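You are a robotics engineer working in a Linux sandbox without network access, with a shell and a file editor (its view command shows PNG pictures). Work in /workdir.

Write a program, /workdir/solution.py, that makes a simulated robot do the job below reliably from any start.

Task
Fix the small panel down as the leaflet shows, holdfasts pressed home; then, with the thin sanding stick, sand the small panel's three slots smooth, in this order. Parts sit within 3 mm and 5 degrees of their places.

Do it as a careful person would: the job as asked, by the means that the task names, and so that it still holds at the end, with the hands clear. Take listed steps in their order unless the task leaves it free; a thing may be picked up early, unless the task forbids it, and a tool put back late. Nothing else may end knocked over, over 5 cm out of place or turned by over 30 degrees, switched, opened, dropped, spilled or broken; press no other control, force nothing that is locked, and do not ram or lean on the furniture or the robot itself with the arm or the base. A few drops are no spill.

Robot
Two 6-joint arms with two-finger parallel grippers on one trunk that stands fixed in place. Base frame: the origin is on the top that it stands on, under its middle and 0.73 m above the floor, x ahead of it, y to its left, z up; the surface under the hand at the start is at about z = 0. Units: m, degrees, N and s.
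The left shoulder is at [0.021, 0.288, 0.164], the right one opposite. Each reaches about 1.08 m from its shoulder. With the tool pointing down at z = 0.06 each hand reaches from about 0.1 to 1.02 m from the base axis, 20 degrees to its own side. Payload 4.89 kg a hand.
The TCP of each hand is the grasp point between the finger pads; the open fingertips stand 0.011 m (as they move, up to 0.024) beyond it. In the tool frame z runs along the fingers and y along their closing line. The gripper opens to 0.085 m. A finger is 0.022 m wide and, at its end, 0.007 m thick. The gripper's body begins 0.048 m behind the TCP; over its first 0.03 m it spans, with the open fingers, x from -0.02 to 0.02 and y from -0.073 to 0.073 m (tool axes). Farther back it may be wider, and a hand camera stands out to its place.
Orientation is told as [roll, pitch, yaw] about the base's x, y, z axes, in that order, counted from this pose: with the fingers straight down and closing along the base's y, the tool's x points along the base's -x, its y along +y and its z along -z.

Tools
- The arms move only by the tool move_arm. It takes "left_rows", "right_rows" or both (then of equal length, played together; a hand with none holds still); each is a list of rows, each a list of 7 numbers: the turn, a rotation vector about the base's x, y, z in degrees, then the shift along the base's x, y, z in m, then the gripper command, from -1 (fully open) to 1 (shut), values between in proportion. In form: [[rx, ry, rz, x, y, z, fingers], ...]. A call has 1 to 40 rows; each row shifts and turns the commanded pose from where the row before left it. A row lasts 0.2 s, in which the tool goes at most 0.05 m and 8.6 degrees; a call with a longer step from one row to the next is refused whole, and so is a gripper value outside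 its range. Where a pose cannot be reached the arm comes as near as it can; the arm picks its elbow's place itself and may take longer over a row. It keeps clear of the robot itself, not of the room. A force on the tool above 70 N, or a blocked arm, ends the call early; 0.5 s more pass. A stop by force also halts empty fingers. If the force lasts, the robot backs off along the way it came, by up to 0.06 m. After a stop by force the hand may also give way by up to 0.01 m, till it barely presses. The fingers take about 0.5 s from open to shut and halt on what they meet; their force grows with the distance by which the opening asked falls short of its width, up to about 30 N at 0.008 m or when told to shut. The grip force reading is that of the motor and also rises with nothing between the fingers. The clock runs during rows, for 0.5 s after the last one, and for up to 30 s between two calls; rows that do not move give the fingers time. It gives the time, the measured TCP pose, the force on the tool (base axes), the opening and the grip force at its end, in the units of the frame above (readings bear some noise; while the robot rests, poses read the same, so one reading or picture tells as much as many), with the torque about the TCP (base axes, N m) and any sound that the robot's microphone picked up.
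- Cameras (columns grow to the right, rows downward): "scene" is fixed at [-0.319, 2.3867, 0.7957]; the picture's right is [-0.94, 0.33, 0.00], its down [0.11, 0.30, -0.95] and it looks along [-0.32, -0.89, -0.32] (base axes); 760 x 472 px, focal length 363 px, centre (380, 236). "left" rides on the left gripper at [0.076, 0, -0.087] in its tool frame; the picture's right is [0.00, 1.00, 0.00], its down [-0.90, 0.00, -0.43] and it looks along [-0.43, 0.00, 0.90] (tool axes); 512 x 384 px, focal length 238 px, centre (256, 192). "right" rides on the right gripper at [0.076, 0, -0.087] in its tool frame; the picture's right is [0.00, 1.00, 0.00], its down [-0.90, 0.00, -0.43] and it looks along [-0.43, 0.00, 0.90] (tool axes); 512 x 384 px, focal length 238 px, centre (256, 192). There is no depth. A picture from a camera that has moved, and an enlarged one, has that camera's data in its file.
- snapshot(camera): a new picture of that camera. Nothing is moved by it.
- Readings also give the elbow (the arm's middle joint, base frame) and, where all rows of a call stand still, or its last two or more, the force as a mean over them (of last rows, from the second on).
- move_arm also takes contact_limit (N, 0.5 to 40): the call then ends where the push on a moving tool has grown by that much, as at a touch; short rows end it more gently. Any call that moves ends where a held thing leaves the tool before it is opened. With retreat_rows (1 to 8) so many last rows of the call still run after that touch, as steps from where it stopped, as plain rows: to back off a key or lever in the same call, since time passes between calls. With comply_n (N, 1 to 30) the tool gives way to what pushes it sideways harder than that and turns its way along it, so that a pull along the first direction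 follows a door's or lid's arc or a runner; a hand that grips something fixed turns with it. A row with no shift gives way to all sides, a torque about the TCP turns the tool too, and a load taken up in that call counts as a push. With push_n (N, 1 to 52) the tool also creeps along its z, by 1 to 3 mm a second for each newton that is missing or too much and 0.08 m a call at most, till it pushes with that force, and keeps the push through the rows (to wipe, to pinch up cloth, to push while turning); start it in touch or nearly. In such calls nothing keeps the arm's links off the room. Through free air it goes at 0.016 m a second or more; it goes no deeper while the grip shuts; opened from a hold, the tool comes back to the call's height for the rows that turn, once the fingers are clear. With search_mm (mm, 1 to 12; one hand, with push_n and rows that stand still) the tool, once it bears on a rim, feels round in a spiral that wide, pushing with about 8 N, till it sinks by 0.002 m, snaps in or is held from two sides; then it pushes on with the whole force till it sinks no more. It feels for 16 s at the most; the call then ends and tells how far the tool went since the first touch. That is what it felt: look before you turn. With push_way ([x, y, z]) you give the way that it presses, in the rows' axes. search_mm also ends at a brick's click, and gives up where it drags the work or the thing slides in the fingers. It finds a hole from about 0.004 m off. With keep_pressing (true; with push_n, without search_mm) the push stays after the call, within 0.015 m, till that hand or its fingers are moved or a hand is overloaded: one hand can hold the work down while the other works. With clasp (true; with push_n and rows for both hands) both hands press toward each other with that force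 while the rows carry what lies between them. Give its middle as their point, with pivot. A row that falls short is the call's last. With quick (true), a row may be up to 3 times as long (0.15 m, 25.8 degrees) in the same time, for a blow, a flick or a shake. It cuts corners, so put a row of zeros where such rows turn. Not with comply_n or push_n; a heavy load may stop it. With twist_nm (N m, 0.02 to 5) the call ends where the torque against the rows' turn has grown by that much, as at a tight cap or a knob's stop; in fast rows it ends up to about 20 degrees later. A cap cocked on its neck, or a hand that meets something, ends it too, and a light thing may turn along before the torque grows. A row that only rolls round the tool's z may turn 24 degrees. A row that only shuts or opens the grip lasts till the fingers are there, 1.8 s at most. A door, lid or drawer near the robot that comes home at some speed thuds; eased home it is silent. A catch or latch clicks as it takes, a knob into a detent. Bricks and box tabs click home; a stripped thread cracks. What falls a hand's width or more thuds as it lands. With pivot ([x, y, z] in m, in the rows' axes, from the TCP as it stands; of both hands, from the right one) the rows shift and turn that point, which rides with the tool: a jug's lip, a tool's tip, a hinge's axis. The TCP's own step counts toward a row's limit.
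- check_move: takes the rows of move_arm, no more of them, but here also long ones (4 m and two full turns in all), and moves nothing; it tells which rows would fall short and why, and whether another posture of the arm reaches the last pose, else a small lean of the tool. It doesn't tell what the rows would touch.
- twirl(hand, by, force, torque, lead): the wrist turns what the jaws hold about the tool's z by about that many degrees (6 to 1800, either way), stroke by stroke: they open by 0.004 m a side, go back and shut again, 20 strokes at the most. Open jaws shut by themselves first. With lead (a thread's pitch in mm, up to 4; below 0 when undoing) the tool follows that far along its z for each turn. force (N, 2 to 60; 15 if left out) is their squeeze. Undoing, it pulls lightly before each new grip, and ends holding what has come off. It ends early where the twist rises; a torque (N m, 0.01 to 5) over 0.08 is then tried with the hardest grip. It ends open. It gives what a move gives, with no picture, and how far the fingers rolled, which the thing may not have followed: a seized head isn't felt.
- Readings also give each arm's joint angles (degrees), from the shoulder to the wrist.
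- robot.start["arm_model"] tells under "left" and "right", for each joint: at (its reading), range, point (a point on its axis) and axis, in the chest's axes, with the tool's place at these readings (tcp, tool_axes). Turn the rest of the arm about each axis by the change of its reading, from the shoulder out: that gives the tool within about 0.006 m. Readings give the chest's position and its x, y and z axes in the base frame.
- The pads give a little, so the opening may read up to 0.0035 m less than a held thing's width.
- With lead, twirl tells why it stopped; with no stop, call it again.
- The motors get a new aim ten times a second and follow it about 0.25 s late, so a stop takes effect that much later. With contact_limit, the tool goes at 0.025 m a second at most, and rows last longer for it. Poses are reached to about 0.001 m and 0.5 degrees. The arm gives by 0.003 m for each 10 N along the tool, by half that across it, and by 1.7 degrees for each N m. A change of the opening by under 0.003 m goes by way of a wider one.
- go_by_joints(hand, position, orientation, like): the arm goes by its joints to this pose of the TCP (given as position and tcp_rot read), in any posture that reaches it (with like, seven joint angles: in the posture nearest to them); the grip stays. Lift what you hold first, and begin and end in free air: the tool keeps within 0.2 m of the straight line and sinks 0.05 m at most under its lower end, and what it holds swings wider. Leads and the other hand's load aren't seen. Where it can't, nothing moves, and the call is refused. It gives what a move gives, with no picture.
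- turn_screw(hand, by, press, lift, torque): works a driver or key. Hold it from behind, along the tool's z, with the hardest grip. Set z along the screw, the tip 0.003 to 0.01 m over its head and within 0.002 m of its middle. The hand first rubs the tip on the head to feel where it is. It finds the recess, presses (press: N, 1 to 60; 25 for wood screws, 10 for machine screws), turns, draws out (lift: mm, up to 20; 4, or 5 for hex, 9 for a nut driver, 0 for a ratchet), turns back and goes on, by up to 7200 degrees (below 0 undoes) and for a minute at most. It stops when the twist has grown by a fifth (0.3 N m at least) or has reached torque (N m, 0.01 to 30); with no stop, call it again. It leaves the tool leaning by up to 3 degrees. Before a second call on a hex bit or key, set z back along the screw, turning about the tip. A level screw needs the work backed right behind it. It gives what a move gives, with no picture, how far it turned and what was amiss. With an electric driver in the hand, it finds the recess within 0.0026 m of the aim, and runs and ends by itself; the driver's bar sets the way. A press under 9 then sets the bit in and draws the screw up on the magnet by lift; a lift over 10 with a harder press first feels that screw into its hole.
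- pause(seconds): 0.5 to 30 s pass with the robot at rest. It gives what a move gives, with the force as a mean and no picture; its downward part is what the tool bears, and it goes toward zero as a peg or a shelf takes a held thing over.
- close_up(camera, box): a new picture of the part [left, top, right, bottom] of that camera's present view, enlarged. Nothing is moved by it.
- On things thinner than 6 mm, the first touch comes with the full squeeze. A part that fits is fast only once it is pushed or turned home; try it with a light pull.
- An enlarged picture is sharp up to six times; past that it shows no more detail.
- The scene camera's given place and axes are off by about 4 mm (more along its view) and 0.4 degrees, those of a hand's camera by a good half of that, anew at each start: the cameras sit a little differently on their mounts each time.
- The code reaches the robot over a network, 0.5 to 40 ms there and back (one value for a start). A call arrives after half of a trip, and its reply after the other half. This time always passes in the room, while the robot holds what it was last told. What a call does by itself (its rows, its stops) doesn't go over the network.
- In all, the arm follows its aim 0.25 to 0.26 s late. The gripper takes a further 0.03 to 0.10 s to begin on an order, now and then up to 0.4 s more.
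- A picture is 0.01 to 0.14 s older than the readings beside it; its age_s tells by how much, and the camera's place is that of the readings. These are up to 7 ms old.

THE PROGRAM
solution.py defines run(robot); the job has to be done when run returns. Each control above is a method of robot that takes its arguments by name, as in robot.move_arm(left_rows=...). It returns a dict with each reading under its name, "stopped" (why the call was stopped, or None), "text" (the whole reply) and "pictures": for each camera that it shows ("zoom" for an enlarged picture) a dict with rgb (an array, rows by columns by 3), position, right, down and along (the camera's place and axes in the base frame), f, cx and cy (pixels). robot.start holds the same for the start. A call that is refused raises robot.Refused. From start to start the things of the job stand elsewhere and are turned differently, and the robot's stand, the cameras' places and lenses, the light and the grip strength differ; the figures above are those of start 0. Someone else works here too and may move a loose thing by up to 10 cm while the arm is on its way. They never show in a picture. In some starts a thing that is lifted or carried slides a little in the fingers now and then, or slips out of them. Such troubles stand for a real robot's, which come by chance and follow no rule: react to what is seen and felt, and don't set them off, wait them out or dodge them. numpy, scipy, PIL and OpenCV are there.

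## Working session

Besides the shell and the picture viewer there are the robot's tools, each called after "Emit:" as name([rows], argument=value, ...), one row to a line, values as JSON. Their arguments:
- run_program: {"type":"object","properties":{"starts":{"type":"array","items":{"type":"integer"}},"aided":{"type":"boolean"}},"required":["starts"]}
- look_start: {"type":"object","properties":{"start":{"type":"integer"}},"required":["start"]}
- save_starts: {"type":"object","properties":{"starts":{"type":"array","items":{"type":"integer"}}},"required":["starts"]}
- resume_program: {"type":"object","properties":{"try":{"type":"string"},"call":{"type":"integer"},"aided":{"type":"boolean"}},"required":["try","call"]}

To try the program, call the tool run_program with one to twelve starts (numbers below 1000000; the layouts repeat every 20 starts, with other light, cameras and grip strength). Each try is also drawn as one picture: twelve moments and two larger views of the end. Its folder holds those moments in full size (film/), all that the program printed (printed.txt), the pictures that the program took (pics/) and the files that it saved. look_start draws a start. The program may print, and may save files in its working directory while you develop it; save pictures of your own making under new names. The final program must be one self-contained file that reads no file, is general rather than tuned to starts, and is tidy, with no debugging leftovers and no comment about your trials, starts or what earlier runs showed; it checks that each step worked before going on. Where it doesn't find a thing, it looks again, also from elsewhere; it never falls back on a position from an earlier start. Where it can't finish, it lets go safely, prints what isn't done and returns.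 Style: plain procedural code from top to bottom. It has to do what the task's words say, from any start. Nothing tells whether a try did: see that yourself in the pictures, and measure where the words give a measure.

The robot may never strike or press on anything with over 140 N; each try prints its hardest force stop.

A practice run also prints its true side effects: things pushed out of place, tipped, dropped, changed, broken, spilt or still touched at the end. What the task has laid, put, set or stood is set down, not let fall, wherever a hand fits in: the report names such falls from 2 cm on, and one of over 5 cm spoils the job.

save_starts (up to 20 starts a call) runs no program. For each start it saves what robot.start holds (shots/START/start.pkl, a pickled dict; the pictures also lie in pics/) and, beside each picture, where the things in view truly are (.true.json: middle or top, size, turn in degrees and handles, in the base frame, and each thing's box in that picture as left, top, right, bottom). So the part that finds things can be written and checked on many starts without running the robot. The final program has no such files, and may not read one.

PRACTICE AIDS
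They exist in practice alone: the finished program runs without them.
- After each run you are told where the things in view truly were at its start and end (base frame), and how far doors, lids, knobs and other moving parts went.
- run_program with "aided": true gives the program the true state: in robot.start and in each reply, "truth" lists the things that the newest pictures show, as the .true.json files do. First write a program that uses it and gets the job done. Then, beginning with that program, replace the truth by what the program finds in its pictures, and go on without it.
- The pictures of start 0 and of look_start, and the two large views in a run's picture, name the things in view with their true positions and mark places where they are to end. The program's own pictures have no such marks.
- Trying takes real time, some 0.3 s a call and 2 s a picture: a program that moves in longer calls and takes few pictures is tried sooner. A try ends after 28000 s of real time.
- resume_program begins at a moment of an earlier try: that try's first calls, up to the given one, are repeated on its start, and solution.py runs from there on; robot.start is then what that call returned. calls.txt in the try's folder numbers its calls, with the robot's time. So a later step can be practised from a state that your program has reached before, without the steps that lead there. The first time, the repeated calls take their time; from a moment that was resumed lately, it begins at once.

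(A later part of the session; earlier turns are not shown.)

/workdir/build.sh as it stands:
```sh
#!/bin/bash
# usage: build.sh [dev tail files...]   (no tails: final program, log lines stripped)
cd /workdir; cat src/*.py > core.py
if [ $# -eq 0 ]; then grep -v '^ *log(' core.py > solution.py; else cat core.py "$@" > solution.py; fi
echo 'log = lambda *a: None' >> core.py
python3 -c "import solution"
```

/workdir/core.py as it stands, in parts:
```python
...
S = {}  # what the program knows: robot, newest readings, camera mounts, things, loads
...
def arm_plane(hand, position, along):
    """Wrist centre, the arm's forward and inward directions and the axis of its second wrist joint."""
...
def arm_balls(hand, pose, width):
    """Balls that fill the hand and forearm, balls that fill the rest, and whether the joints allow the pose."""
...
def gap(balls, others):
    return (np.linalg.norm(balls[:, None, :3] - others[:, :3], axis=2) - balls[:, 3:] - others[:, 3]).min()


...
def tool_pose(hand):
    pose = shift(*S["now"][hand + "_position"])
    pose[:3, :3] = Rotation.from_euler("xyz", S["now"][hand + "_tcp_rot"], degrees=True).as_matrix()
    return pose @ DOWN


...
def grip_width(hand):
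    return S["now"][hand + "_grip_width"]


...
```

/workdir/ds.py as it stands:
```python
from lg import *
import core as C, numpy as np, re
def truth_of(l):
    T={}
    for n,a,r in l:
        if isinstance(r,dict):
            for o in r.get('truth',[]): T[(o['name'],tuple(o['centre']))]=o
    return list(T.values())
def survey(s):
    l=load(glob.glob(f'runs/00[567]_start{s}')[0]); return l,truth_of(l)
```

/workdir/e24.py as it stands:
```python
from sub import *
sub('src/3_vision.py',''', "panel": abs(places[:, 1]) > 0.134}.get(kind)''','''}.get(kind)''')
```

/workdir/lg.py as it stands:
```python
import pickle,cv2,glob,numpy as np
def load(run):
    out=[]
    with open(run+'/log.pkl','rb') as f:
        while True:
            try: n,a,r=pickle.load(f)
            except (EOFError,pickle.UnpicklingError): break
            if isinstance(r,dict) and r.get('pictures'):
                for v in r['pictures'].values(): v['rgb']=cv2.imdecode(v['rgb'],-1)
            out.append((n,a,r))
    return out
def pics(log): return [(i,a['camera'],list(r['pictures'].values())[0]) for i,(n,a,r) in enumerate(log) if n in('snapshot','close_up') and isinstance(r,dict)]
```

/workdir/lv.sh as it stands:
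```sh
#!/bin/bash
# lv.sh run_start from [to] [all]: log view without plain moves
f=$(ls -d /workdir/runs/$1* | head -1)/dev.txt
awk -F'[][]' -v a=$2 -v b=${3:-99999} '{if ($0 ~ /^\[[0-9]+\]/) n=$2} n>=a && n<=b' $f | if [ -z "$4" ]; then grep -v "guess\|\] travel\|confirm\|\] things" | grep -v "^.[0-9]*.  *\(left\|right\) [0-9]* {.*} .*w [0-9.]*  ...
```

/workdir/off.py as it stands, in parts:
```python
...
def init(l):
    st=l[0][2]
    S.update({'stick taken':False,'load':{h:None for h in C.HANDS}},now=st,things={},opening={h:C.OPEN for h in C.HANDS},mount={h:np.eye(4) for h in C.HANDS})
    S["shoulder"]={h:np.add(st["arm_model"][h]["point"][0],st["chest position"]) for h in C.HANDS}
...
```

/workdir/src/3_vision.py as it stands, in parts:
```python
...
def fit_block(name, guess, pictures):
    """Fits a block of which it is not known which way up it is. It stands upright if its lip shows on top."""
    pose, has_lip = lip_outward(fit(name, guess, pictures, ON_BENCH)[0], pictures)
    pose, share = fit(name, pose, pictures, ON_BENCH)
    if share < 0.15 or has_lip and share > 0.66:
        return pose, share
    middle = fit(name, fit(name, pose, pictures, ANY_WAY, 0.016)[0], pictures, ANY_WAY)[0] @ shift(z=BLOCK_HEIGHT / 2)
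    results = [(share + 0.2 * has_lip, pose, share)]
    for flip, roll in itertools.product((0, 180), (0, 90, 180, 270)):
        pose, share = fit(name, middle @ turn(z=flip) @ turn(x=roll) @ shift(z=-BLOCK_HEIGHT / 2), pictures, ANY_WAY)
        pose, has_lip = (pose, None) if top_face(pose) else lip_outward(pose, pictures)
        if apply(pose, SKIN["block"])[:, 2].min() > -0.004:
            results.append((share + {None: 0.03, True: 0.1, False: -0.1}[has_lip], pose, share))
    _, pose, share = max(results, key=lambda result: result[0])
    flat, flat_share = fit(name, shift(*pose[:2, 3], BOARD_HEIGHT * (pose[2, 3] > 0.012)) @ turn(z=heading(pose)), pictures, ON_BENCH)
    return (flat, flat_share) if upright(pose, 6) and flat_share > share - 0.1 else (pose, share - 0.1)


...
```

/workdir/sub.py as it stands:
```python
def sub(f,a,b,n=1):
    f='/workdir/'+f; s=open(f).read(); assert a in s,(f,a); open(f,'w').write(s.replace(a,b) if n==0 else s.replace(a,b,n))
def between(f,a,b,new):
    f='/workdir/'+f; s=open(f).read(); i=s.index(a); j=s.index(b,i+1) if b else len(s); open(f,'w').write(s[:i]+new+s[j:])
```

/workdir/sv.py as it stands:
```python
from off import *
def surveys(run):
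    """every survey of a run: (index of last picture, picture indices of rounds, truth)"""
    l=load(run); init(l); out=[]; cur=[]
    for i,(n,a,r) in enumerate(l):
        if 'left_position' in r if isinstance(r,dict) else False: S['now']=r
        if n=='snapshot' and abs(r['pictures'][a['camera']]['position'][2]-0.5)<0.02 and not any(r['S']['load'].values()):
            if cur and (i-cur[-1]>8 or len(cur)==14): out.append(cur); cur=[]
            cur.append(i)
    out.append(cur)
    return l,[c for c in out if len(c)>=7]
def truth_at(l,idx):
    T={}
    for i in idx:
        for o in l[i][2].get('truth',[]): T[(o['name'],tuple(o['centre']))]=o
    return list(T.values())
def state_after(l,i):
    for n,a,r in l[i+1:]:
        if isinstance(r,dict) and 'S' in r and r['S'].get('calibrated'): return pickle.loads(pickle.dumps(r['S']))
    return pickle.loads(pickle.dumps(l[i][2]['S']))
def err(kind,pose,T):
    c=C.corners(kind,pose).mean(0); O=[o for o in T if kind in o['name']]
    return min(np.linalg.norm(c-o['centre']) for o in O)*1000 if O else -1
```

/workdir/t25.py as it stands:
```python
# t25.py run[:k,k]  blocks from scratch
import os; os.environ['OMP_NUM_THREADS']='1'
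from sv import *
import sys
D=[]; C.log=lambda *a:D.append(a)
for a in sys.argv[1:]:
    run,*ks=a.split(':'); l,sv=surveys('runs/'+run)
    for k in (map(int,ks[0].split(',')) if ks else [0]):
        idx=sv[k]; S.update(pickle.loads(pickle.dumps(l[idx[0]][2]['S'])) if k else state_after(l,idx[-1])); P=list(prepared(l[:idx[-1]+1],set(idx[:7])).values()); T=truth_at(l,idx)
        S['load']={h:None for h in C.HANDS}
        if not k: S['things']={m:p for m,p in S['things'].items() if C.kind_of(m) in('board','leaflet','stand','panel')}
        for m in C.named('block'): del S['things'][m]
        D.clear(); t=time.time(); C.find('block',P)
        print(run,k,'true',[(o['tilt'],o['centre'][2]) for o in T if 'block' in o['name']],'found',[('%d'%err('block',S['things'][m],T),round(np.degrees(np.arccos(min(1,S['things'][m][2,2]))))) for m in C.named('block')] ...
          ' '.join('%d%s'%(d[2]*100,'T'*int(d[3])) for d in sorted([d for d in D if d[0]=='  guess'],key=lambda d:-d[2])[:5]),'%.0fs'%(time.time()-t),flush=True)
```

```bash
cd /workdir; python3 - <<'EOF'
from sub import *
sub('src/3_vision.py','has_lip and share > 0.66','has_lip and share > 0.75')
EOF
./build.sh dev/keep.py dev/rec.py; python3 t25.py 020_start1:2 021_start13:0,1; ./build.sh dev/keep.py dev/drop.py dev/rec.py
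```

```text
020_start1 2 true [(163, 0.026), (0, 0.057)] found [('0', 0), ('1', 160)] 96 96T 96T 89 12s
021_start13 0 true [(0, 0.032), (0, 0.032)] found [('1', 0), ('1', 0)] 91 84 23T 22T 8s
021_start13 1 true [(90, 0.028), (0, 0.032)] found [('2', 0), ('2', 90)] 82 77 13T 0T 6s
```

Emit:
run_program(starts=[3,5,10,0,6,8,11,12,14,17,19,9], aided=true)

```text
start 3: the simulator could not run this start; take another

start 5: the simulator could not run this start; take another

start 10: the simulator could not run this start; take another

start 0: the simulator could not run this start; take another

start 6: the simulator could not run this start; take another

start 8: the simulator could not run this start; take another

start 11: the simulator could not run this start; take another

start 12: the simulator could not run this start; take another

start 14: the simulator could not run this start; take another

start 17: the simulator could not run this start; take another

start 19: the simulator could not run this start; take another

start 9: the simulator could not run this start; take another
```

```bash
cd /workdir; python3 -c "import solution; print('import ok', callable(solution.run))"; df -h /workdir /tmp | cat; du -sh runs; ls runs | tail -4; ls -la runs/024_start3 2>/dev/null; free -m; ps aux --sort=-%cpu | head -5 | cut -c1-150
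```

```text
import ok True
Filesystem      Size  Used Avail Use% Mounted on
/dev/vda        252G  6.4G   75G   8% /
/dev/vda        252G  6.4G   75G   8% /
4.9G	runs
022_start110
022_start111
023_start107
023_start109
               total        used        free      shared  buff/cache   available
Mem:            3991         425        2844          13         960        3565
Swap:              0           0           0
USER       PID %CPU %MEM    VSZ   RSS TTY      STAT START   TIME COMMAND
root         1  0.7  0.3  69824 14468 ?        S<Ll Dec21   3:46 /process_api --firecracker-init --addr 0.0.0.0:2024 --max-ws-buffer-size 32768 --bloc
agent     7834  0.6  0.0   5784  2836 ?        S    01:09   0:00 bash /dev/fd/3
root        41  0.2  0.0      0     0 ?        SN   Dec21   1:17 [khugepaged]
```

Emit:
run_program(starts=[30], aided=true)

```text
start 30: the program ran to its end; ended at 1758 s after 1099 calls; force stops 1, the hardest at 202 N; side effects: pressed on the robot itself with the arm or base; pressed on grey bench with the arm or base; picture: runs/025_start30/film.png
truly, at the start (base frame, m): bearer block middle [0.219, -0.103, 0.032], turned -89.0 degrees; bearer block middle [0.261, -0.331, 0.032], turned 164.0 degrees; small panel middle [0.374, 0.492, 0.01], turned 71.0 degrees; holdfast middle [0.456, -0.41, 0.009], turned 158.0 degrees; holdfast middle [0.604, -0.216, 0.009], turned -134.0 degrees; thin sanding stick middle [0.454, -0.155, 0.108], turned 64.0 degrees; leaflet middle [0.663, 0.164, 0.133], turned -92.0 degrees; leaflet middle [0.644, -0.725, 0.133], turned -90.0 degrees; tool stand middle [0.441, -0.229, 0.025], turned -91.0 degrees
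truly, at the end (base frame, m): bearer block middle [0.315, 0.206, 0.057], turned 90.0 degrees; bearer block middle [0.315, -0.012, 0.057], turned -90.0 degrees; small panel middle [0.316, 0.098, 0.085], turned -90.0 degrees; holdfast middle [0.394, 0.196, 0.067], turned -89.0 degrees; holdfast middle [0.394, -0.002, 0.067], turned -91.0 degrees; thin sanding stick middle [0.475, -0.159, 0.108], turned -38.0 degrees
Trying again, because the right hand did not get through: DROPPED.
Trying again, because the right hand did not get through: DROPPED.
Trying again, because the fingers touched something on their way to the block.
Trying again, because the left hand did not get through: DROPPED.
Trying again, because there is no way to grip the block.
Trying again, because there is no way to grip the block.
Trying again, because the right hand did not get through: DROPPED.
Trying again, because the right hand has no free way.
Trying again, because the right hand did not get through: it fell short.
Trying again, because the left hand was stopped: DROPPED.
The panel is fixed down, its slots are smooth and the stick is back in its stand.
```

```bash
cd /workdir; python3 th.py 025_start30 2000 | cut -c1-330; grep -n "stopped\|fell short" runs/025_start30/dev.txt | grep -v contact_limit | cut -c1-400
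```

```text
49 STEP  set_part, block,
54 check  block 2 0.98 [-0.0001, -0.0008, -0.2344], [-0.0002, 0.0003, 0. ]
70 DROP  block 2 [0.3475 0.1834 0.0956]
73 TROUBLE  the right hand did not get through: DROPPED
102 SEEN ['block 2 332,92,81 h-24 t162'] TRUE [('block', [328, 85, 51], -114.0, 163)]
102 STEP  turn_up, [block 2],
107 check  block 2 0.98 [ 0.0361, -0.2455, 0.0368], [-0.0005, 0.0006, 0.0006]
148 SEEN ['block 2 296,-181,57 h-31 t164'] TRUE [('block', [309, -181, 94], -120.0, 125), ('block', [307, -182, 55], -121.0, 125), ('stick', [455, -155, 108], -167.0, 90), ('stand', [442, -229, 25], -91.0, 0), ('block', [292, -188, 26], -122.0, 163)]
148 STEP  turn_up, [block 2],
151 check  block 2 0.98 [-0.6961, 0.5359, -0.0839], [-0.0001, 0.0015, -0.0001]
193 SEEN ['block 2 292,-134,29 h-29 t90'] TRUE [('block', [268, -177, 33], -120.0, 115), ('block', [277, -162, 28], -119.0, 90)]
193 STEP  turn_up, [block 2],
196 check  block 2 0.9 [ 0.3613, -0.5696, 0.1395], [-0. , 0.0009, -0.0006]
211 DROP  block 2 [ 0.2869 -0.1446 0.061 ]
214 TROUBLE  the right hand did not get through: DROPPED
243 SEEN ['block 259,-341,0 h74 t0', 'block 2 255,-206,56 h-15 t162'] TRUE [('block', [254, -215, 26], -105.0, 163), ('block', [260, -341, 32], 164.0, 0)]
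243 STEP  turn_up, [block 2],
246 check  block 2 0.91 [ 0.6383, 0.1465, -0.1689], [ 0.0005, 0.0005, -0.0001]
288 SEEN ['block 2 295,-229,29 h-150 t90'] TRUE [('block', [271, -183, 33], 120.0, 116), ('block', [280, -200, 28], 120.0, 90)]
288 STEP  turn_up, [block 2],
291 check  block 2 0.88 [-0.8875, 0.304 , 0.0691], [-0.0002, 0.0006, 0.0012]
297 TROUBLE  the fingers touched something on their way to the block
326 SEEN ['block 2 206,-226,29 h-149 t91'] TRUE [('block', [190, -199, 28], 120.0, 90)]
326 STEP  turn_up, [block 2],
329 check  block 2 0.9 [ 1.616 , 0.0115, -0.1947], [-0.0005, 0.0008, -0.0024]
370 SEEN ['block 2 283,-168,0 h-150 t0'] TRUE [('block', [275, -151, 41], -60.0, 27), ('block', [284, -167, 32], -60.0, 0)]
370 STEP  set_part, block,
373 check  block 2 0.96 [ 0.0006, -0.0014, -0.067 ], [-0. , 0.0009, 0. ]
396 pushed  [ 0.2042, -0.229 , 0.0483], [ 0.001 , 0.0007, -0.0012]
400 check  block 2 0.98 [0.0002, 0.0012, 0.0951], [0.0003, 0.0003, 0. ]
400 STEP  set_part, block,
403 check  block 0.97 [0.001 , 0. , 0.0619], [0.0001, 0.0008, 0. ]
426 pushed  [-0.5003, -0.3762, 0.0201], [ 0.0006, -0.0002, -0.0013]
430 check  block 0.96 [-0.0004, 0.0002, 0.051 ], [ 0.0002, -0. , 0. ]
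430 STEP  set_part, panel,
435 check  panel 0.83 [ 0.0012, -0.0033, 0.0572], [-0.0008, -0.0007, 0. ]
451 DROP  panel [0.3341 0.1403 0.1196]
454 TROUBLE  the left hand did not get through: DROPPED
481 SEEN ['block 315,-12,25 h-180 t0', 'panel 333,138,88 h19 t1', 'block 2 316,181,51 h-179 t86'] TRUE [('block', [315, 206, 57], 90.0, 0), ('block', [315, -12, 57], -90.0, 0), ('panel', [334, 139, 97], -70.0, 1)]
481 STEP  turn_up, [block 2],
481 TROUBLE  there is no way to grip the block
508 SEEN ['block 2 314,231,55 h-179 t94'] TRUE []
508 STEP  turn_up, [block 2],
508 TROUBLE  there is no way to grip the block
535 SEEN ['block 2 315,204,25 h0 t0'] TRUE []
535 STEP  set_part, panel,
540 check  panel 0.79 [ 0.4114, -0.3745, 0.0558], [-0.0001, -0.0003, -0.0006]
561 pushed  [-0.1282, 0.1376, -0.1575], [ 0.0001, -0.0001, 0.0013]
565 check  panel 0.84 [ 0.0009, -0.0023, -0.1304], [0.0004, 0. , 0. ]
565 STEP  set_holdfast, 
573 check  holdfast 0.93 [ 0.0004, -0.0012, -0.0355], [-0.0001, 0.0013, 0. ]
633 check  holdfast 0.97 [0.1996, 0.0127, 0.434 ], [0.0003, 0.0002, 0.0008]
649 check  holdfast 0.97 [-0.1428, -0.0187, 0.0134], [ 0. , -0.0005, 0.0002]
649 STEP  set_holdfast, 
657 check  holdfast 2 0.96 [ 0.0005, -0.0006, 0.1451], [-0.0001, 0.0007, 0. ]
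716 check  holdfast 2 0.95 [ 0.0997, -0.0879, -0.81 ], [0.0006, 0.0001, 0.0001]
732 check  holdfast 2 0.94 [-0.593 , -0.1248, -0.1447], [ 0.0002, -0.001 , -0.0001]
732 STEP  sand, 
740 check  stick 0.7 [-0.2662, -0.3074, -3.0992], [ 0.0011, -0.0005, -0.0004]
755 DROP  stick [0.3333 0.1348 0.1519]
757 TROUBLE  the right hand did not get through: DROPPED
859 TROUBLE  the right hand has no free way
865 TROUBLE  the right hand did not get through: it fell short
892 SEEN ['stand 450,-231,0 h-99 t0', 'panel 315,96,75 h0 t0', 'holdfast 417,195,4 h0 t0', 'holdfast 2 417,-3,4 h-1 t1', 'stick 405,-191,7 h-115 t90'] TRUE [('panel', [316, 97, 85], -90.0, 0), ('holdf', [394, 196, 67], -89.0, 0), ('holdf', [394, -2, 67], -91.0, 0), ('stick', [316, -148, 8], -26.0, 180), ('stand', [451, -231, 25]
892 STEP  sand, 
898 check  stick 0.84 [ 81.2181, -38.7781, -0.3031], [0.0002, 0.0007, 0.0015]
904 check  stick 0.83 [-81.1943, 38.8276, 0.2472], [-0.0002, -0. , -0.0015]
910 check  stick 0.83 [0.0001, 0.0006, 0.0872], [ 0.0005, 0.0003, -0. ]
964 DROP  stick [0.3144 0.0309 0.1025]
966 TROUBLE  the left hand was stopped: DROPPED
995 SEEN ['stick 313,30,24 h0 t0'] TRUE [('panel', [316, 98, 85], -90.0, 0), ('stick', [314, 31, 125], -152.0, 90)]
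995 STEP  sand, 
1003 check  stick 0.69 [ 0.0497, -1.1921, 0.729 ], [ 0.0039, 0.0007, -0.0002]
1064 check  stand 0.87 [-0. , 0.0003, -0.0273], [ 0.0002, -0.0002, -0. ]
1081 check  stick 0.86 [ 0.0039, 0.1576, -0.0126], [-0.0003, 0.0008, -0.0008]
1081 STEP  inspect, 
1086 check  panel 0.84 [-0.0007, 0.0001, 0.0769], [0.0011, 0.0012, 0. ]
1094 check  panel 0.76 [-0.003 , -0. , 0.0988], [-0.0001, -0.0001, 0. ]
1097 STEP  None
950:[863]     right 4 {} [ 0.1978 -0.0923  0.0882] F [  97.5   72.6 -128.5] w 0.0111 ['the right forearm leant on something, up to 1023 N', 'hardest press of base, trunk or arm so far: 923 N', 'stops so far: 1, the hardest at 202 N', 'stopped in row 1 (right hand): the force on the tool passed its limit at 202 N (the readings are from after the stop); the commanded pose is now the measured one']
953:[865] TROUBLE the right hand did not get through: it fell short
1079:[966] TROUBLE the left hand was stopped: DROPPED
```

```bash
cd /workdir; ./lv.sh 025_start30 755 866 all | grep -v "guess" | grep -v "right [0-9]* {} .*w 0.08\|left [0-9]* {} .*w 0.08" | tail -32 | cut -c1-260; sed -n 935,955p runs/025_start30/dev.txt | cut -c1-420
```

```text
[755] right 12 {} [0.3328 0.1345 0.3091] F [ 0.4 -0.5 0.1] w 0.0149 
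[755] DROP stick [0.3333 0.1348 0.1519]
[756] right 4 {} [0.333 0.1343 0.3091] F [-1.1 -0.9 0. ] w 0.0268 
[757] right 4 {} [0.333 0.1343 0.3092] F [-0.3 -0.6 1. ] w 0.0148 
[757] TROUBLE the right hand did not get through: DROPPED
[758] lay down [ 0.36 -0.12 0.0063]
[759] travel right [ 0.2123 -0.12 0.1202] margin 0.03 rows 37 top 0.30676666666666663 ends 0.1018522700099996 0.02700216828197785
[760] right 39 {} [ 0.2095 -0.125 0.122 ] F [ 0.5 -1. 0.7] w 0.0151 
[761] right 17 {'contact_limit': 6.0} [ 0.2104 -0.1238 0.0519] F [-1.7 -0.7 0.5] w 0.0147 
[762] right 4 {} [ 0.2106 -0.1237 0.0509] F [ 0. -0.4 -0.5] w 0.0306 
[763] right 10 {} [ 0.1697 -0.1257 0.0669] F [0.3 0.2 0.2] w 0.0306 
[859] TROUBLE the right hand has no free way
[861] right 4 {} [ 0.1698 -0.1257 0.0668] F [ 0. 0. -0.6] w 0.0409 
[862] right 20 {'contact_limit': 15.0} [ 0.167 -0.1254 0.0676] F [0. 0. 0.4] w 0.0409 
[863] right 4 {} [ 0.1978 -0.0923 0.0882] F [ 97.5 72.6 -128.5] w 0.0111 ['the right forearm leant on something, up to 1023 N', 'hardest press of base, trunk or arm so far: 923 N', 'stops so far: 1, the hardest at 202 N'
[864] travel right [ 0.398 -0.48 0.4001] margin 0.015 rows 31 top 0.40009695139143586 ends -1.0 0.1018522700099996
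[865] TROUBLE the right hand did not get through: it fell short
[755] DROP stick [0.3333 0.1348 0.1519]
[756]     right 4 {} [0.333  0.1343 0.3091] F [-1.1 -0.9  0. ] w 0.0268 
[757]     right 4 {} [0.333  0.1343 0.3092] F [-0.3 -0.6  1. ] w 0.0148 
[757] TROUBLE the right hand did not get through: DROPPED
[758]     left 4 {} [0.3967 0.4812 0.4026] F [1.2 0.  0.3] w 0.0852 
[758] lay down [ 0.36   -0.12    0.0063]
[759] travel right [ 0.2123 -0.12    0.1202] margin 0.03 rows 37 top 0.30676666666666663 ends 0.1018522700099996 0.02700216828197785
[760]     right 39 {} [ 0.2095 -0.125   0.122 ] F [ 0.5 -1.   0.7] w 0.0151 
[761]     right 17 {'contact_limit': 6.0} [ 0.2104 -0.1238  0.0519] F [-1.7 -0.7  0.5] w 0.0147 
[762]     right 4 {} [ 0.2106 -0.1237  0.0509] F [ 0.  -0.4 -0.5] w 0.0306 
[763]     right 10 {} [ 0.1697 -0.1257  0.0669] F [0.3 0.2 0.2] w 0.0306 
[859] TROUBLE the right hand has no free way
[860]     left 4 {} [0.3967 0.4811 0.4026] F [-1.5  0.1 -0.5] w 0.0852 
[861]     right 4 {} [ 0.1698 -0.1257  0.0668] F [ 0.   0.  -0.6] w 0.0409 
[862]     right 20 {'contact_limit': 15.0} [ 0.167  -0.1254  0.0676] F [0.  0.  0.4] w 0.0409 
[863]     right 4 {} [ 0.1978 -0.0923  0.0882] F [  97.5   72.6 -128.5] w 0.0111 ['the right forearm leant on something, up to 1023 N', 'hardest press of base, trunk or arm so far: 923 N', 'stops so far: 1, the hardest at 202 N', 'stopped in row 1 (right hand): the force on the tool passed its limit at 202 N (the readings are from after the stop); the commanded pose is now the measured one']
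[864] travel right [ 0.398  -0.48    0.4001] margin 0.015 rows 31 top 0.40009695139143586 ends -1.0 0.1018522700099996
[865]     right 33 {} [ 0.4382 -0.4002  0.4691] F [ 0.2  0.4 -0.3] w 0.0853 ['the right forearm leant on something, up to 1127 N', 'hardest press of base, trunk or arm so far: 1010 N', 'stops so far: 1, the hardest at 202 N']
[865] TROUBLE the right hand did not get through: it fell short
[866]     left 4 {} [0.3976 0.4815 0.4029] F [ 0.3  0.  -0.5] w 0.0852 ['hardest press of base, trunk or arm so far: 1010 N', 'stops so far: 1, the hardest at 202 N']
[867]     right 4 {} [ 0.4383 -0.4002  0.469 ] F [-0.2 -0.8  0.3] w 0.0853 ['hardest press of base, trunk or arm so far: 1010 N', 'stops so far: 1, the hardest at 202 N']
```

```bash
cd /workdir; python3 - <<'EOF'
from off import *
l=load('runs/025_start30'); init(l)
for i in (760,761,762,763,764,765,800,861,862,863,865):
    n,a,r=l[i]
    if isinstance(r,dict):
        S['now']=r; p=C.tool_pose('right'); w=C.arm_plane('right',p[:3,3],p[:3,2])[0]
        print(i,n,r['right_joint angles'],p[:3,3],p[:3,2],'wrist',w,round(np.linalg.norm((w-S['shoulder']['right'])[:2]),3),np.sum(a.get('right_rows'),0)[3:6],[t for t in r['text'].split('\n') if not t.startswith(('clock','left','right','chest'))])
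    else: print(i,n,r[:500])
EOF
```

```text
760 move_arm [78.8, 25.6, 0.0, 154.0, 208.2, 157.5, -120.7] [ 0.2095 -0.125   0.122 ] [ 0.9421  0.0012 -0.3354] wrist [-0.0185 -0.1253  0.2032] 0.305 [-0.1207 -0.2543 -0.189 ] []
761 move_arm [78.7, 45.9, 0.0, 151.5, 226.1, 157.4, -120.7] [ 0.2104 -0.1238  0.0519] [ 0.9415 -0.0003 -0.3371] wrist [-0.0174 -0.1237  0.1335] 0.306 [ 0.    0.   -0.07] []
762 move_arm [78.5, 45.6, 0.0, 151.7, 225.6, 156.9, -120.4] [ 0.2106 -0.1237  0.0509] [ 0.9385 -0.0001 -0.3453] wrist [-0.0165 -0.1237  0.1345] 0.306 [0. 0. 0.] []
763 move_arm [86.8, 31.7, 0.0, 153.4, 193.8, 159.6, -99.3] [ 0.1697 -0.1257  0.0669] [ 0.9385  0.0016 -0.3453] wrist [-0.0574 -0.1261  0.1505] 0.316 [-0.0845  0.      0.0311] []Traceback (most recent call last):
  File "<stdin>", line 6, in <module>
  File "/workdir/core.py", line 284, in tool_pose
    pose = shift(*S["now"][hand + "_position"])
                  ~~~~~~~~^^^^^^^^^^^^^^^^^^^^
KeyError: 'right_position'
```

```bash
cd /workdir; python3 - <<'EOF'
from off import *
l=load('runs/025_start30'); init(l); print(S['shoulder'], l[0][2]['arm_model']['right']['range'])
for i in (763,764,765,800,861,862,863,864,865):
    n,a,r=l[i]
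    if isinstance(r,dict) and 'right_position' in r:
        S['now']=r; p=C.tool_pose('right'); w=C.arm_plane('right',p[:3,3],p[:3,2])[0]
        print(i,n,r['right_joint angles'],p[:3,3],p[:3,2],'wrist',w,np.sum(a.get('right_rows'),0)[3:6],[t for t in r['text'].split('\n') if not t.startswith(('clock','left','right','chest'))])
    else: print(i,n,str(r)[:600])
EOF
```

```text
{'left': array([0.06  , 0.4202, 0.1639]), 'right': array([ 0.06  , -0.4198,  0.1639])} [[-170.0, 170.0], [-95.0, 112.0], [0.0, 0.0], [2.0, 164.0], [-66.0, 273.0], [-170.0, 170.0], [-175.0, 175.0]]
763 move_arm [86.8, 31.7, 0.0, 153.4, 193.8, 159.6, -99.3] [ 0.1697 -0.1257  0.0669] [ 0.9385  0.0016 -0.3453] wrist [-0.0574 -0.1261  0.1505] [-0.0845  0.      0.0311] []
764 check_move {'stopped': None, 'text': "right hand would fall short: row 1, 2, 3, 4, 8, 9, 10, 11, 12, 13, 14, 15, 16, 17, 18, 19, 20, 21, 22, 23, 24, 25, 26, 27, 28, 29, 30, 31, 32, 33, 34, 35, 36 (row 1: the arm would meet the robot's body; short by 0.031 m and 0.0 degrees; another posture of the arm reaches the last pose)", 'right hand would fall short': "row 1, 2, 3, 4, 8, 9, 10, 11, 12, 13, 14, 15, 16, 17, 18, 19, 20, 21, 22, 23, 24, 25, 26, 27, 28, 29, 30, 31, 32, 33, 34, 35, 36 (row 1: the arm would meet the robot's body; short by 0.031 m and 0.0 degrees; another posture of the arm reaches the last 
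765 check_move {'stopped': None, 'text': "right hand would fall short: row 1, 2, 3, 4, 5, 9, 10, 11, 12, 13, 14, 15, 16, 17, 18, 19, 20, 21, 22, 23, 24, 25, 26, 27, 28, 29, 30, 31, 32, 33, 34, 35, 36, 37 (row 1: the arm would meet the robot's body; short by 0.031 m and 0.0 degrees; another posture of the arm reaches the last pose)", 'right hand would fall short': "row 1, 2, 3, 4, 5, 9, 10, 11, 12, 13, 14, 15, 16, 17, 18, 19, 20, 21, 22, 23, 24, 25, 26, 27, 28, 29, 30, 31, 32, 33, 34, 35, 36, 37 (row 1: the arm would meet the robot's body; short by 0.031 m and 0.0 degrees; another posture of the arm reaches t
800 check_move {'stopped': None, 'text': "right hand would fall short: row 1, 2, 3, 4, 5, 6, 7 (row 1: the arm would meet the robot's body; short by 0.032 m and 0.0 degrees; another posture of the arm reaches the last pose)", 'right hand would fall short': "row 1, 2, 3, 4, 5, 6, 7 (row 1: the arm would meet the robot's body; short by 0.032 m and 0.0 degrees; another posture of the arm reaches the last pose)", 'truth': [{'name': 'bearer block', 'centre': [0.315, 0.206, 0.057], 'size': [0.056, 0.16, 0.064], 'yaw': 90.0, 'tilt': 0, 'foot_top_z': [0.025, 0.089]}, {'name': 'bearer block', 'centre': [0.315, -0.012
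861 move_arm [86.8, 31.7, 0.0, 153.4, 193.8, 159.5, -99.3] [ 0.1698 -0.1257  0.0668] [ 0.9385 -0.0001 -0.3453] wrist [-0.0573 -0.1257  0.1504] [0. 0. 0.] []
862 move_arm [87.3, 30.7, 0.0, 153.3, 191.3, 159.6, -97.8] [ 0.167  -0.1254  0.0676] [ 0.9385 -0.0001 -0.3453] wrist [-0.0601 -0.1254  0.1512] [-0.0845  0.      0.0311] []
863 move_arm [84.4, 47.5, 0.0, 143.9, 221.6, 171.7, -100.9] [ 0.1978 -0.0923  0.0882] [ 0.9922 -0.0263 -0.1215] wrist [-0.0423 -0.0859  0.1176] [0. 0. 0.] ['the right forearm leant on something, up to 1023 N', 'hardest press of base, trunk or arm so far: 923 N', 'stops so far: 1, the hardest at 202 N', 'stopped in row 1 (right hand): the force on the tool passed its limit at 202 N (the readings are from after the stop); the commanded pose is now the measured one']
864 check_move {'stopped': None, 'text': 'every row is in reach', 'every row is in reach': '', 'truth': [{'name': 'bearer block', 'centre': [0.315, 0.206, 0.057], 'size': [0.056, 0.16, 0.064], 'yaw': 90.0, 'tilt': 0, 'foot_top_z': [0.025, 0.089]}, {'name': 'bearer block', 'centre': [0.315, -0.012, 0.057], 'size': [0.056, 0.16, 0.064], 'yaw': -90.0, 'tilt': 0, 'foot_top_z': [0.025, 0.089]}, {'name': 'small panel', 'centre': [0.316, 0.097, 0.085], 'size': [0.318, 0.161, 0.02], 'yaw': -90.0, 'tilt': 0, 'foot_top_z': [0.075, 0.095]}, {'name': 'holdfast', 'centre': [0.394, 0.196, 0.067], 'size': [0.02, 0.06, 0.12
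865 move_arm [-4.3, -9.4, 0.0, 81.2, 65.1, 110.8, 8.2] [ 0.4382 -0.4002  0.4691] [-0.1365 -0.3457 -0.9284] wrist [ 0.4712 -0.3165  0.6938] [ 0.2002 -0.3877  0.3119] ['the right forearm leant on something, up to 1127 N', 'hardest press of base, trunk or arm so far: 1010 N', 'stops so far: 1, the hardest at 202 N']
```

```bash
cd /workdir; grep -l "leant on\|hardest press" runs/*/dev.txt; cat > t42.py <<'EOF'
from off import *
import sys,collections
W=collections.Counter()
for run in sys.argv[1:]:
    l=load('runs/'+run); init(l); best=[]; short=[]
    for i,(n,a,r) in enumerate(l):
        if n=='check_move' and 'fall short' in r['text']:
            W[r['text'].split('(row')[1].split(':')[1].split(';')[0]]+=1; short.append(i)
        if n=='move_arm' and isinstance(r,dict):
            prev=S['now']; S['now']=r
            for h in C.HANDS:
                if h+'_rows' in a:
                    p=C.tool_pose(h); o,inn,ok=C.arm_balls(h,p,C.grip_width(h)); w=C.arm_plane(h,p[:3,3],p[:3,2])[0]; b=o[o[:,3]>0.01]
                    miss=np.linalg.norm(np.add(prev[h+'_position'],np.sum(a[h+'_rows'],0)[3:6])-p[:3,3]) if not r['stopped'] and 'push_n' not in a else 0
                    best.append((C.gap(b,C.MAST),w[0],C.gap(b[:-6],inn),np.linalg.norm((w-S['shoulder'][h])[:2]),miss,r[h+'_joint angles'][3],r[h+'_joint angles'][5],r[h+'_joint angles'][0]))
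    B=np.array(best); print(run,'mast %.3f wristx %.3f self %.3f axis %.3f'%tuple(B[:,:4].min(0)),'miss %.3f elbow %d w5 %d..%d j1 %d..%d'%(B[:,4].max(),B[:,5].max(),B[:,6].min(),B[:,6].max(),B[:,7].min(),B[:,7].max()),'short',len(short))
print(W)
EOF
python3 t42.py $(ls runs | grep -E '^0(19|21|23|25)_')
```

```text
runs/010_start0/dev.txt
runs/018_start14/dev.txt
runs/018_start15/dev.txt
runs/020_start15/dev.txt
runs/021_start15/dev.txt
runs/025_start30/dev.txt
019_start14 mast 0.092 wristx 0.159 self 0.040 axis 0.239 miss 0.012 elbow 155 w5 25..112 j1 -64..61 short 0
019_start16 mast 0.085 wristx 0.182 self 0.026 axis 0.208 miss 0.013 elbow 156 w5 24..101 j1 -48..59 short 0
019_start17 mast 0.090 wristx 0.176 self 0.033 axis 0.221 miss 0.013 elbow 153 w5 24..100 j1 -65..57 short 0
019_start18 mast 0.051 wristx 0.063 self 0.035 axis 0.254 miss 0.013 elbow 156 w5 23..104 j1 -64..61 short 0
019_start19 mast 0.032 wristx 0.032 self 0.044 axis 0.214 miss 0.013 elbow 154 w5 24..141 j1 -55..68 short 0
019_start22 mast 0.040 wristx 0.131 self 0.044 axis 0.254 miss 0.014 elbow 151 w5 24..115 j1 -65..61 short 0
019_start24 mast 0.056 wristx 0.191 self 0.030 axis 0.255 miss 0.013 elbow 157 w5 24..103 j1 -56..61 short 0
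019_start3 mast 0.056 wristx 0.149 self 0.028 axis 0.256 miss 0.012 elbow 154 w5 24..114 j1 -64..58 short 0
019_start31 mast 0.143 wristx 0.274 self 0.041 axis 0.256 miss 0.015 elbow 156 w5 32..100 j1 -73..56 short 0
019_start32 mast 0.020 wristx 0.083 self 0.026 axis 0.268 miss 0.013 elbow 152 w5 24..99 j1 -92..57 short 0
019_start8 mast 0.002 wristx 0.026 self 0.036 axis 0.257 miss 0.012 elbow 156 w5 24..119 j1 -64..69 short 0
019_start9 mast 0.111 wristx 0.222 self 0.036 axis 0.250 miss 0.014 elbow 156 w5 27..102 j1 -54..57 short 0
021_start1 mast 0.132 wristx 0.236 self 0.031 axis 0.256 miss 0.012 elbow 156 w5 31..138 j1 -64..57 short 0
021_start10 mast 0.106 wristx 0.217 self 0.048 axis 0.262 miss 0.011 elbow 155 w5 45..104 j1 -59..60 short 0
021_start13 mast 0.111 wristx 0.255 self 0.036 axis 0.248 miss 0.014 elbow 157 w5 36..101 j1 -61..56 short 0
021_start15 mast 0.144 wristx 0.281 self 0.022 axis 0.257 miss 0.013 elbow 150 w5 26..100 j1 -64..57 short 0
021_start16 mast 0.090 wristx 0.185 self 0.028 axis 0.208 miss 0.012 elbow 156 w5 25..100 j1 -48..58 short 0
021_start18 mast 0.049 wristx 0.063 self 0.060 axis 0.253 miss 0.012 elbow 151 w5 25..103 j1 -65..62 short 0
021_start2 mast 0.139 wristx 0.225 self 0.037 axis 0.256 miss 0.013 elbow 155 w5 32..100 j1 -59..56 short 0
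021_start3 mast 0.102 wristx 0.165 self 0.031 axis 0.275 miss 0.013 elbow 155 w5 32..121 j1 -53..60 short 0
021_start4 mast 0.053 wristx 0.187 self 0.041 axis 0.257 miss 0.013 elbow 155 w5 24..103 j1 -69..62 short 0
021_start5 mast 0.155 wristx 0.279 self 0.079 axis 0.299 miss 0.006 elbow 149 w5 76..100 j1 -29..57 short 0
021_start7 mast 0.031 wristx 0.154 self 0.043 axis 0.220 miss 0.012 elbow 153 w5 31..103 j1 -64..62 short 0
021_start9 mast 0.129 wristx 0.235 self 0.036 axis 0.250 miss 0.014 elbow 156 w5 27..100 j1 -54..57 short 0
023_start107 mast 0.031 wristx 0.153 self 0.029 axis 0.253 miss 0.013 elbow 154 w5 24..100 j1 -64..62 short 0
023_start109 mast 0.089 wristx 0.224 self 0.038 axis 0.251 miss 0.014 elbow 154 w5 27..102 j1 -55..58 short 0
025_start30 mast -0.005 wristx -0.060 self 0.042 axis 0.250 miss 0.113 elbow 156 w5 25..171 j1 -42..87 short 96
Counter({" the arm would meet the robot's body": 96})
```

```bash
cd /workdir; for r in 018_start14 018_start15 020_start15 021_start15; do echo == $r; grep -m2 -n "leant on\|hardest press" runs/$r/dev.txt | cut -c1-330; done; ./lv.sh 021_start15 0 9999 all | grep -B4 -m1 "hardest press" | cut -c1-250; python3 - <<'EOF'
import pickle
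from off import *
st=load('runs/025_start30')[0][2]
print([k for k in st.keys()]); print(st['text'][:1500])
EOF
```

```text
== 018_start14
446:[370]     right 21 {'contact_limit': 4.0} [0.4835 0.0073 0.025 ] F [-0.6  0.   0. ] w 0.0226 ['the right forearm leant on something, up to 11 N']
447:[371]     right 3 {} [0.4843 0.0071 0.0243] F [ 0.5 -0.2  1. ] w 0.0226 ['the right forearm leant on something, up to 19 N']
== 018_start15
127:[93]     right 5 {} [ 0.1244 -0.2767  0.0737] F [ 2.4 -1.  -7.1] w 0.0594 ['the right upper arm leant on something, up to 10 N']
130:[96]     right 21 {} [ 0.3144 -0.015   0.1239] F [-0.1 -0.1 -3.1] w 0.0592 ['the right upper arm leant on something, up to 5 N']
== 020_start15
136:[96]     right 5 {} [ 0.1257 -0.2758  0.0727] F [ 3.7 -1.6 -7.1] w 0.06 ['the right upper arm leant on something, up to 10 N']
139:[99]     right 21 {} [ 0.3136 -0.0142  0.1191] F [ 0.2  0.2 -2.6] w 0.06 ['the right upper arm leant on something, up to 6 N']
== 021_start15
138:[97]     right 5 {} [ 0.127  -0.2758  0.0732] F [ 1.  -0.4 -7.9] w 0.0593 ['the right upper arm leant on something, up to 14 N']
141:[100]     right 21 {} [ 0.3137 -0.0148  0.1222] F [ 0.8  0.1 -2.6] w 0.0593 ['the right upper arm leant on something, up to 5 N']
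['stopped', 'text', 'clock', 'left_position', 'left_tcp_rot', 'left_contact_force', 'left_wrist_torque', 'left_grip_width', 'left_finger_force', 'left_joint angles', 'left_elbow', 'right_position', 'right_tcp_rot', 'right_contact_force', 'right_wrist_torque', 'right_grip_width', 'right_finger_force', 'right_joint angles', 'right_elbow', 'chest position', 'chest axes', 'truth', 'pictures', 'arm_model']
clock: 0.0
left_position: [0.5521, 0.1, 0.3105]
left_tcp_rot: [0.0, 0.0, 0.0]
left_contact_force: [-0.6, 0.5, 0.6]
left_wrist_torque: [0.04, 0.0, -0.03]
left_grip_width: 0.0852
left_finger_force: 0.1
left_joint angles: [19.8, 10.9, 0.0, 83.3, 94.2, 90.0, 19.8]
left_elbow: [0.1319, 0.387, 0.5812]
right_position: [0.59, -0.4938, 0.3216]
right_tcp_rot: [0.0, 0.0, 0.0]
right_contact_force: [0.1, 0.4, 0.4]
right_wrist_torque: [-0.02, 0.02, 0.01]
right_grip_width: 0.0853
right_finger_force: 0.1
right_joint angles: [-22.4, 3.6, 0.0, 89.9, 93.6, 90.0, -22.4]
right_elbow: [0.0867, -0.4245, 0.5863]
chest position: [-0.0, 0.0002, 0.1639]
chest axes: [[1.0, -0.0002, 0.0], [0.0002, 1.0, 0.0], [0.0, 0.0, 1.0]]
```

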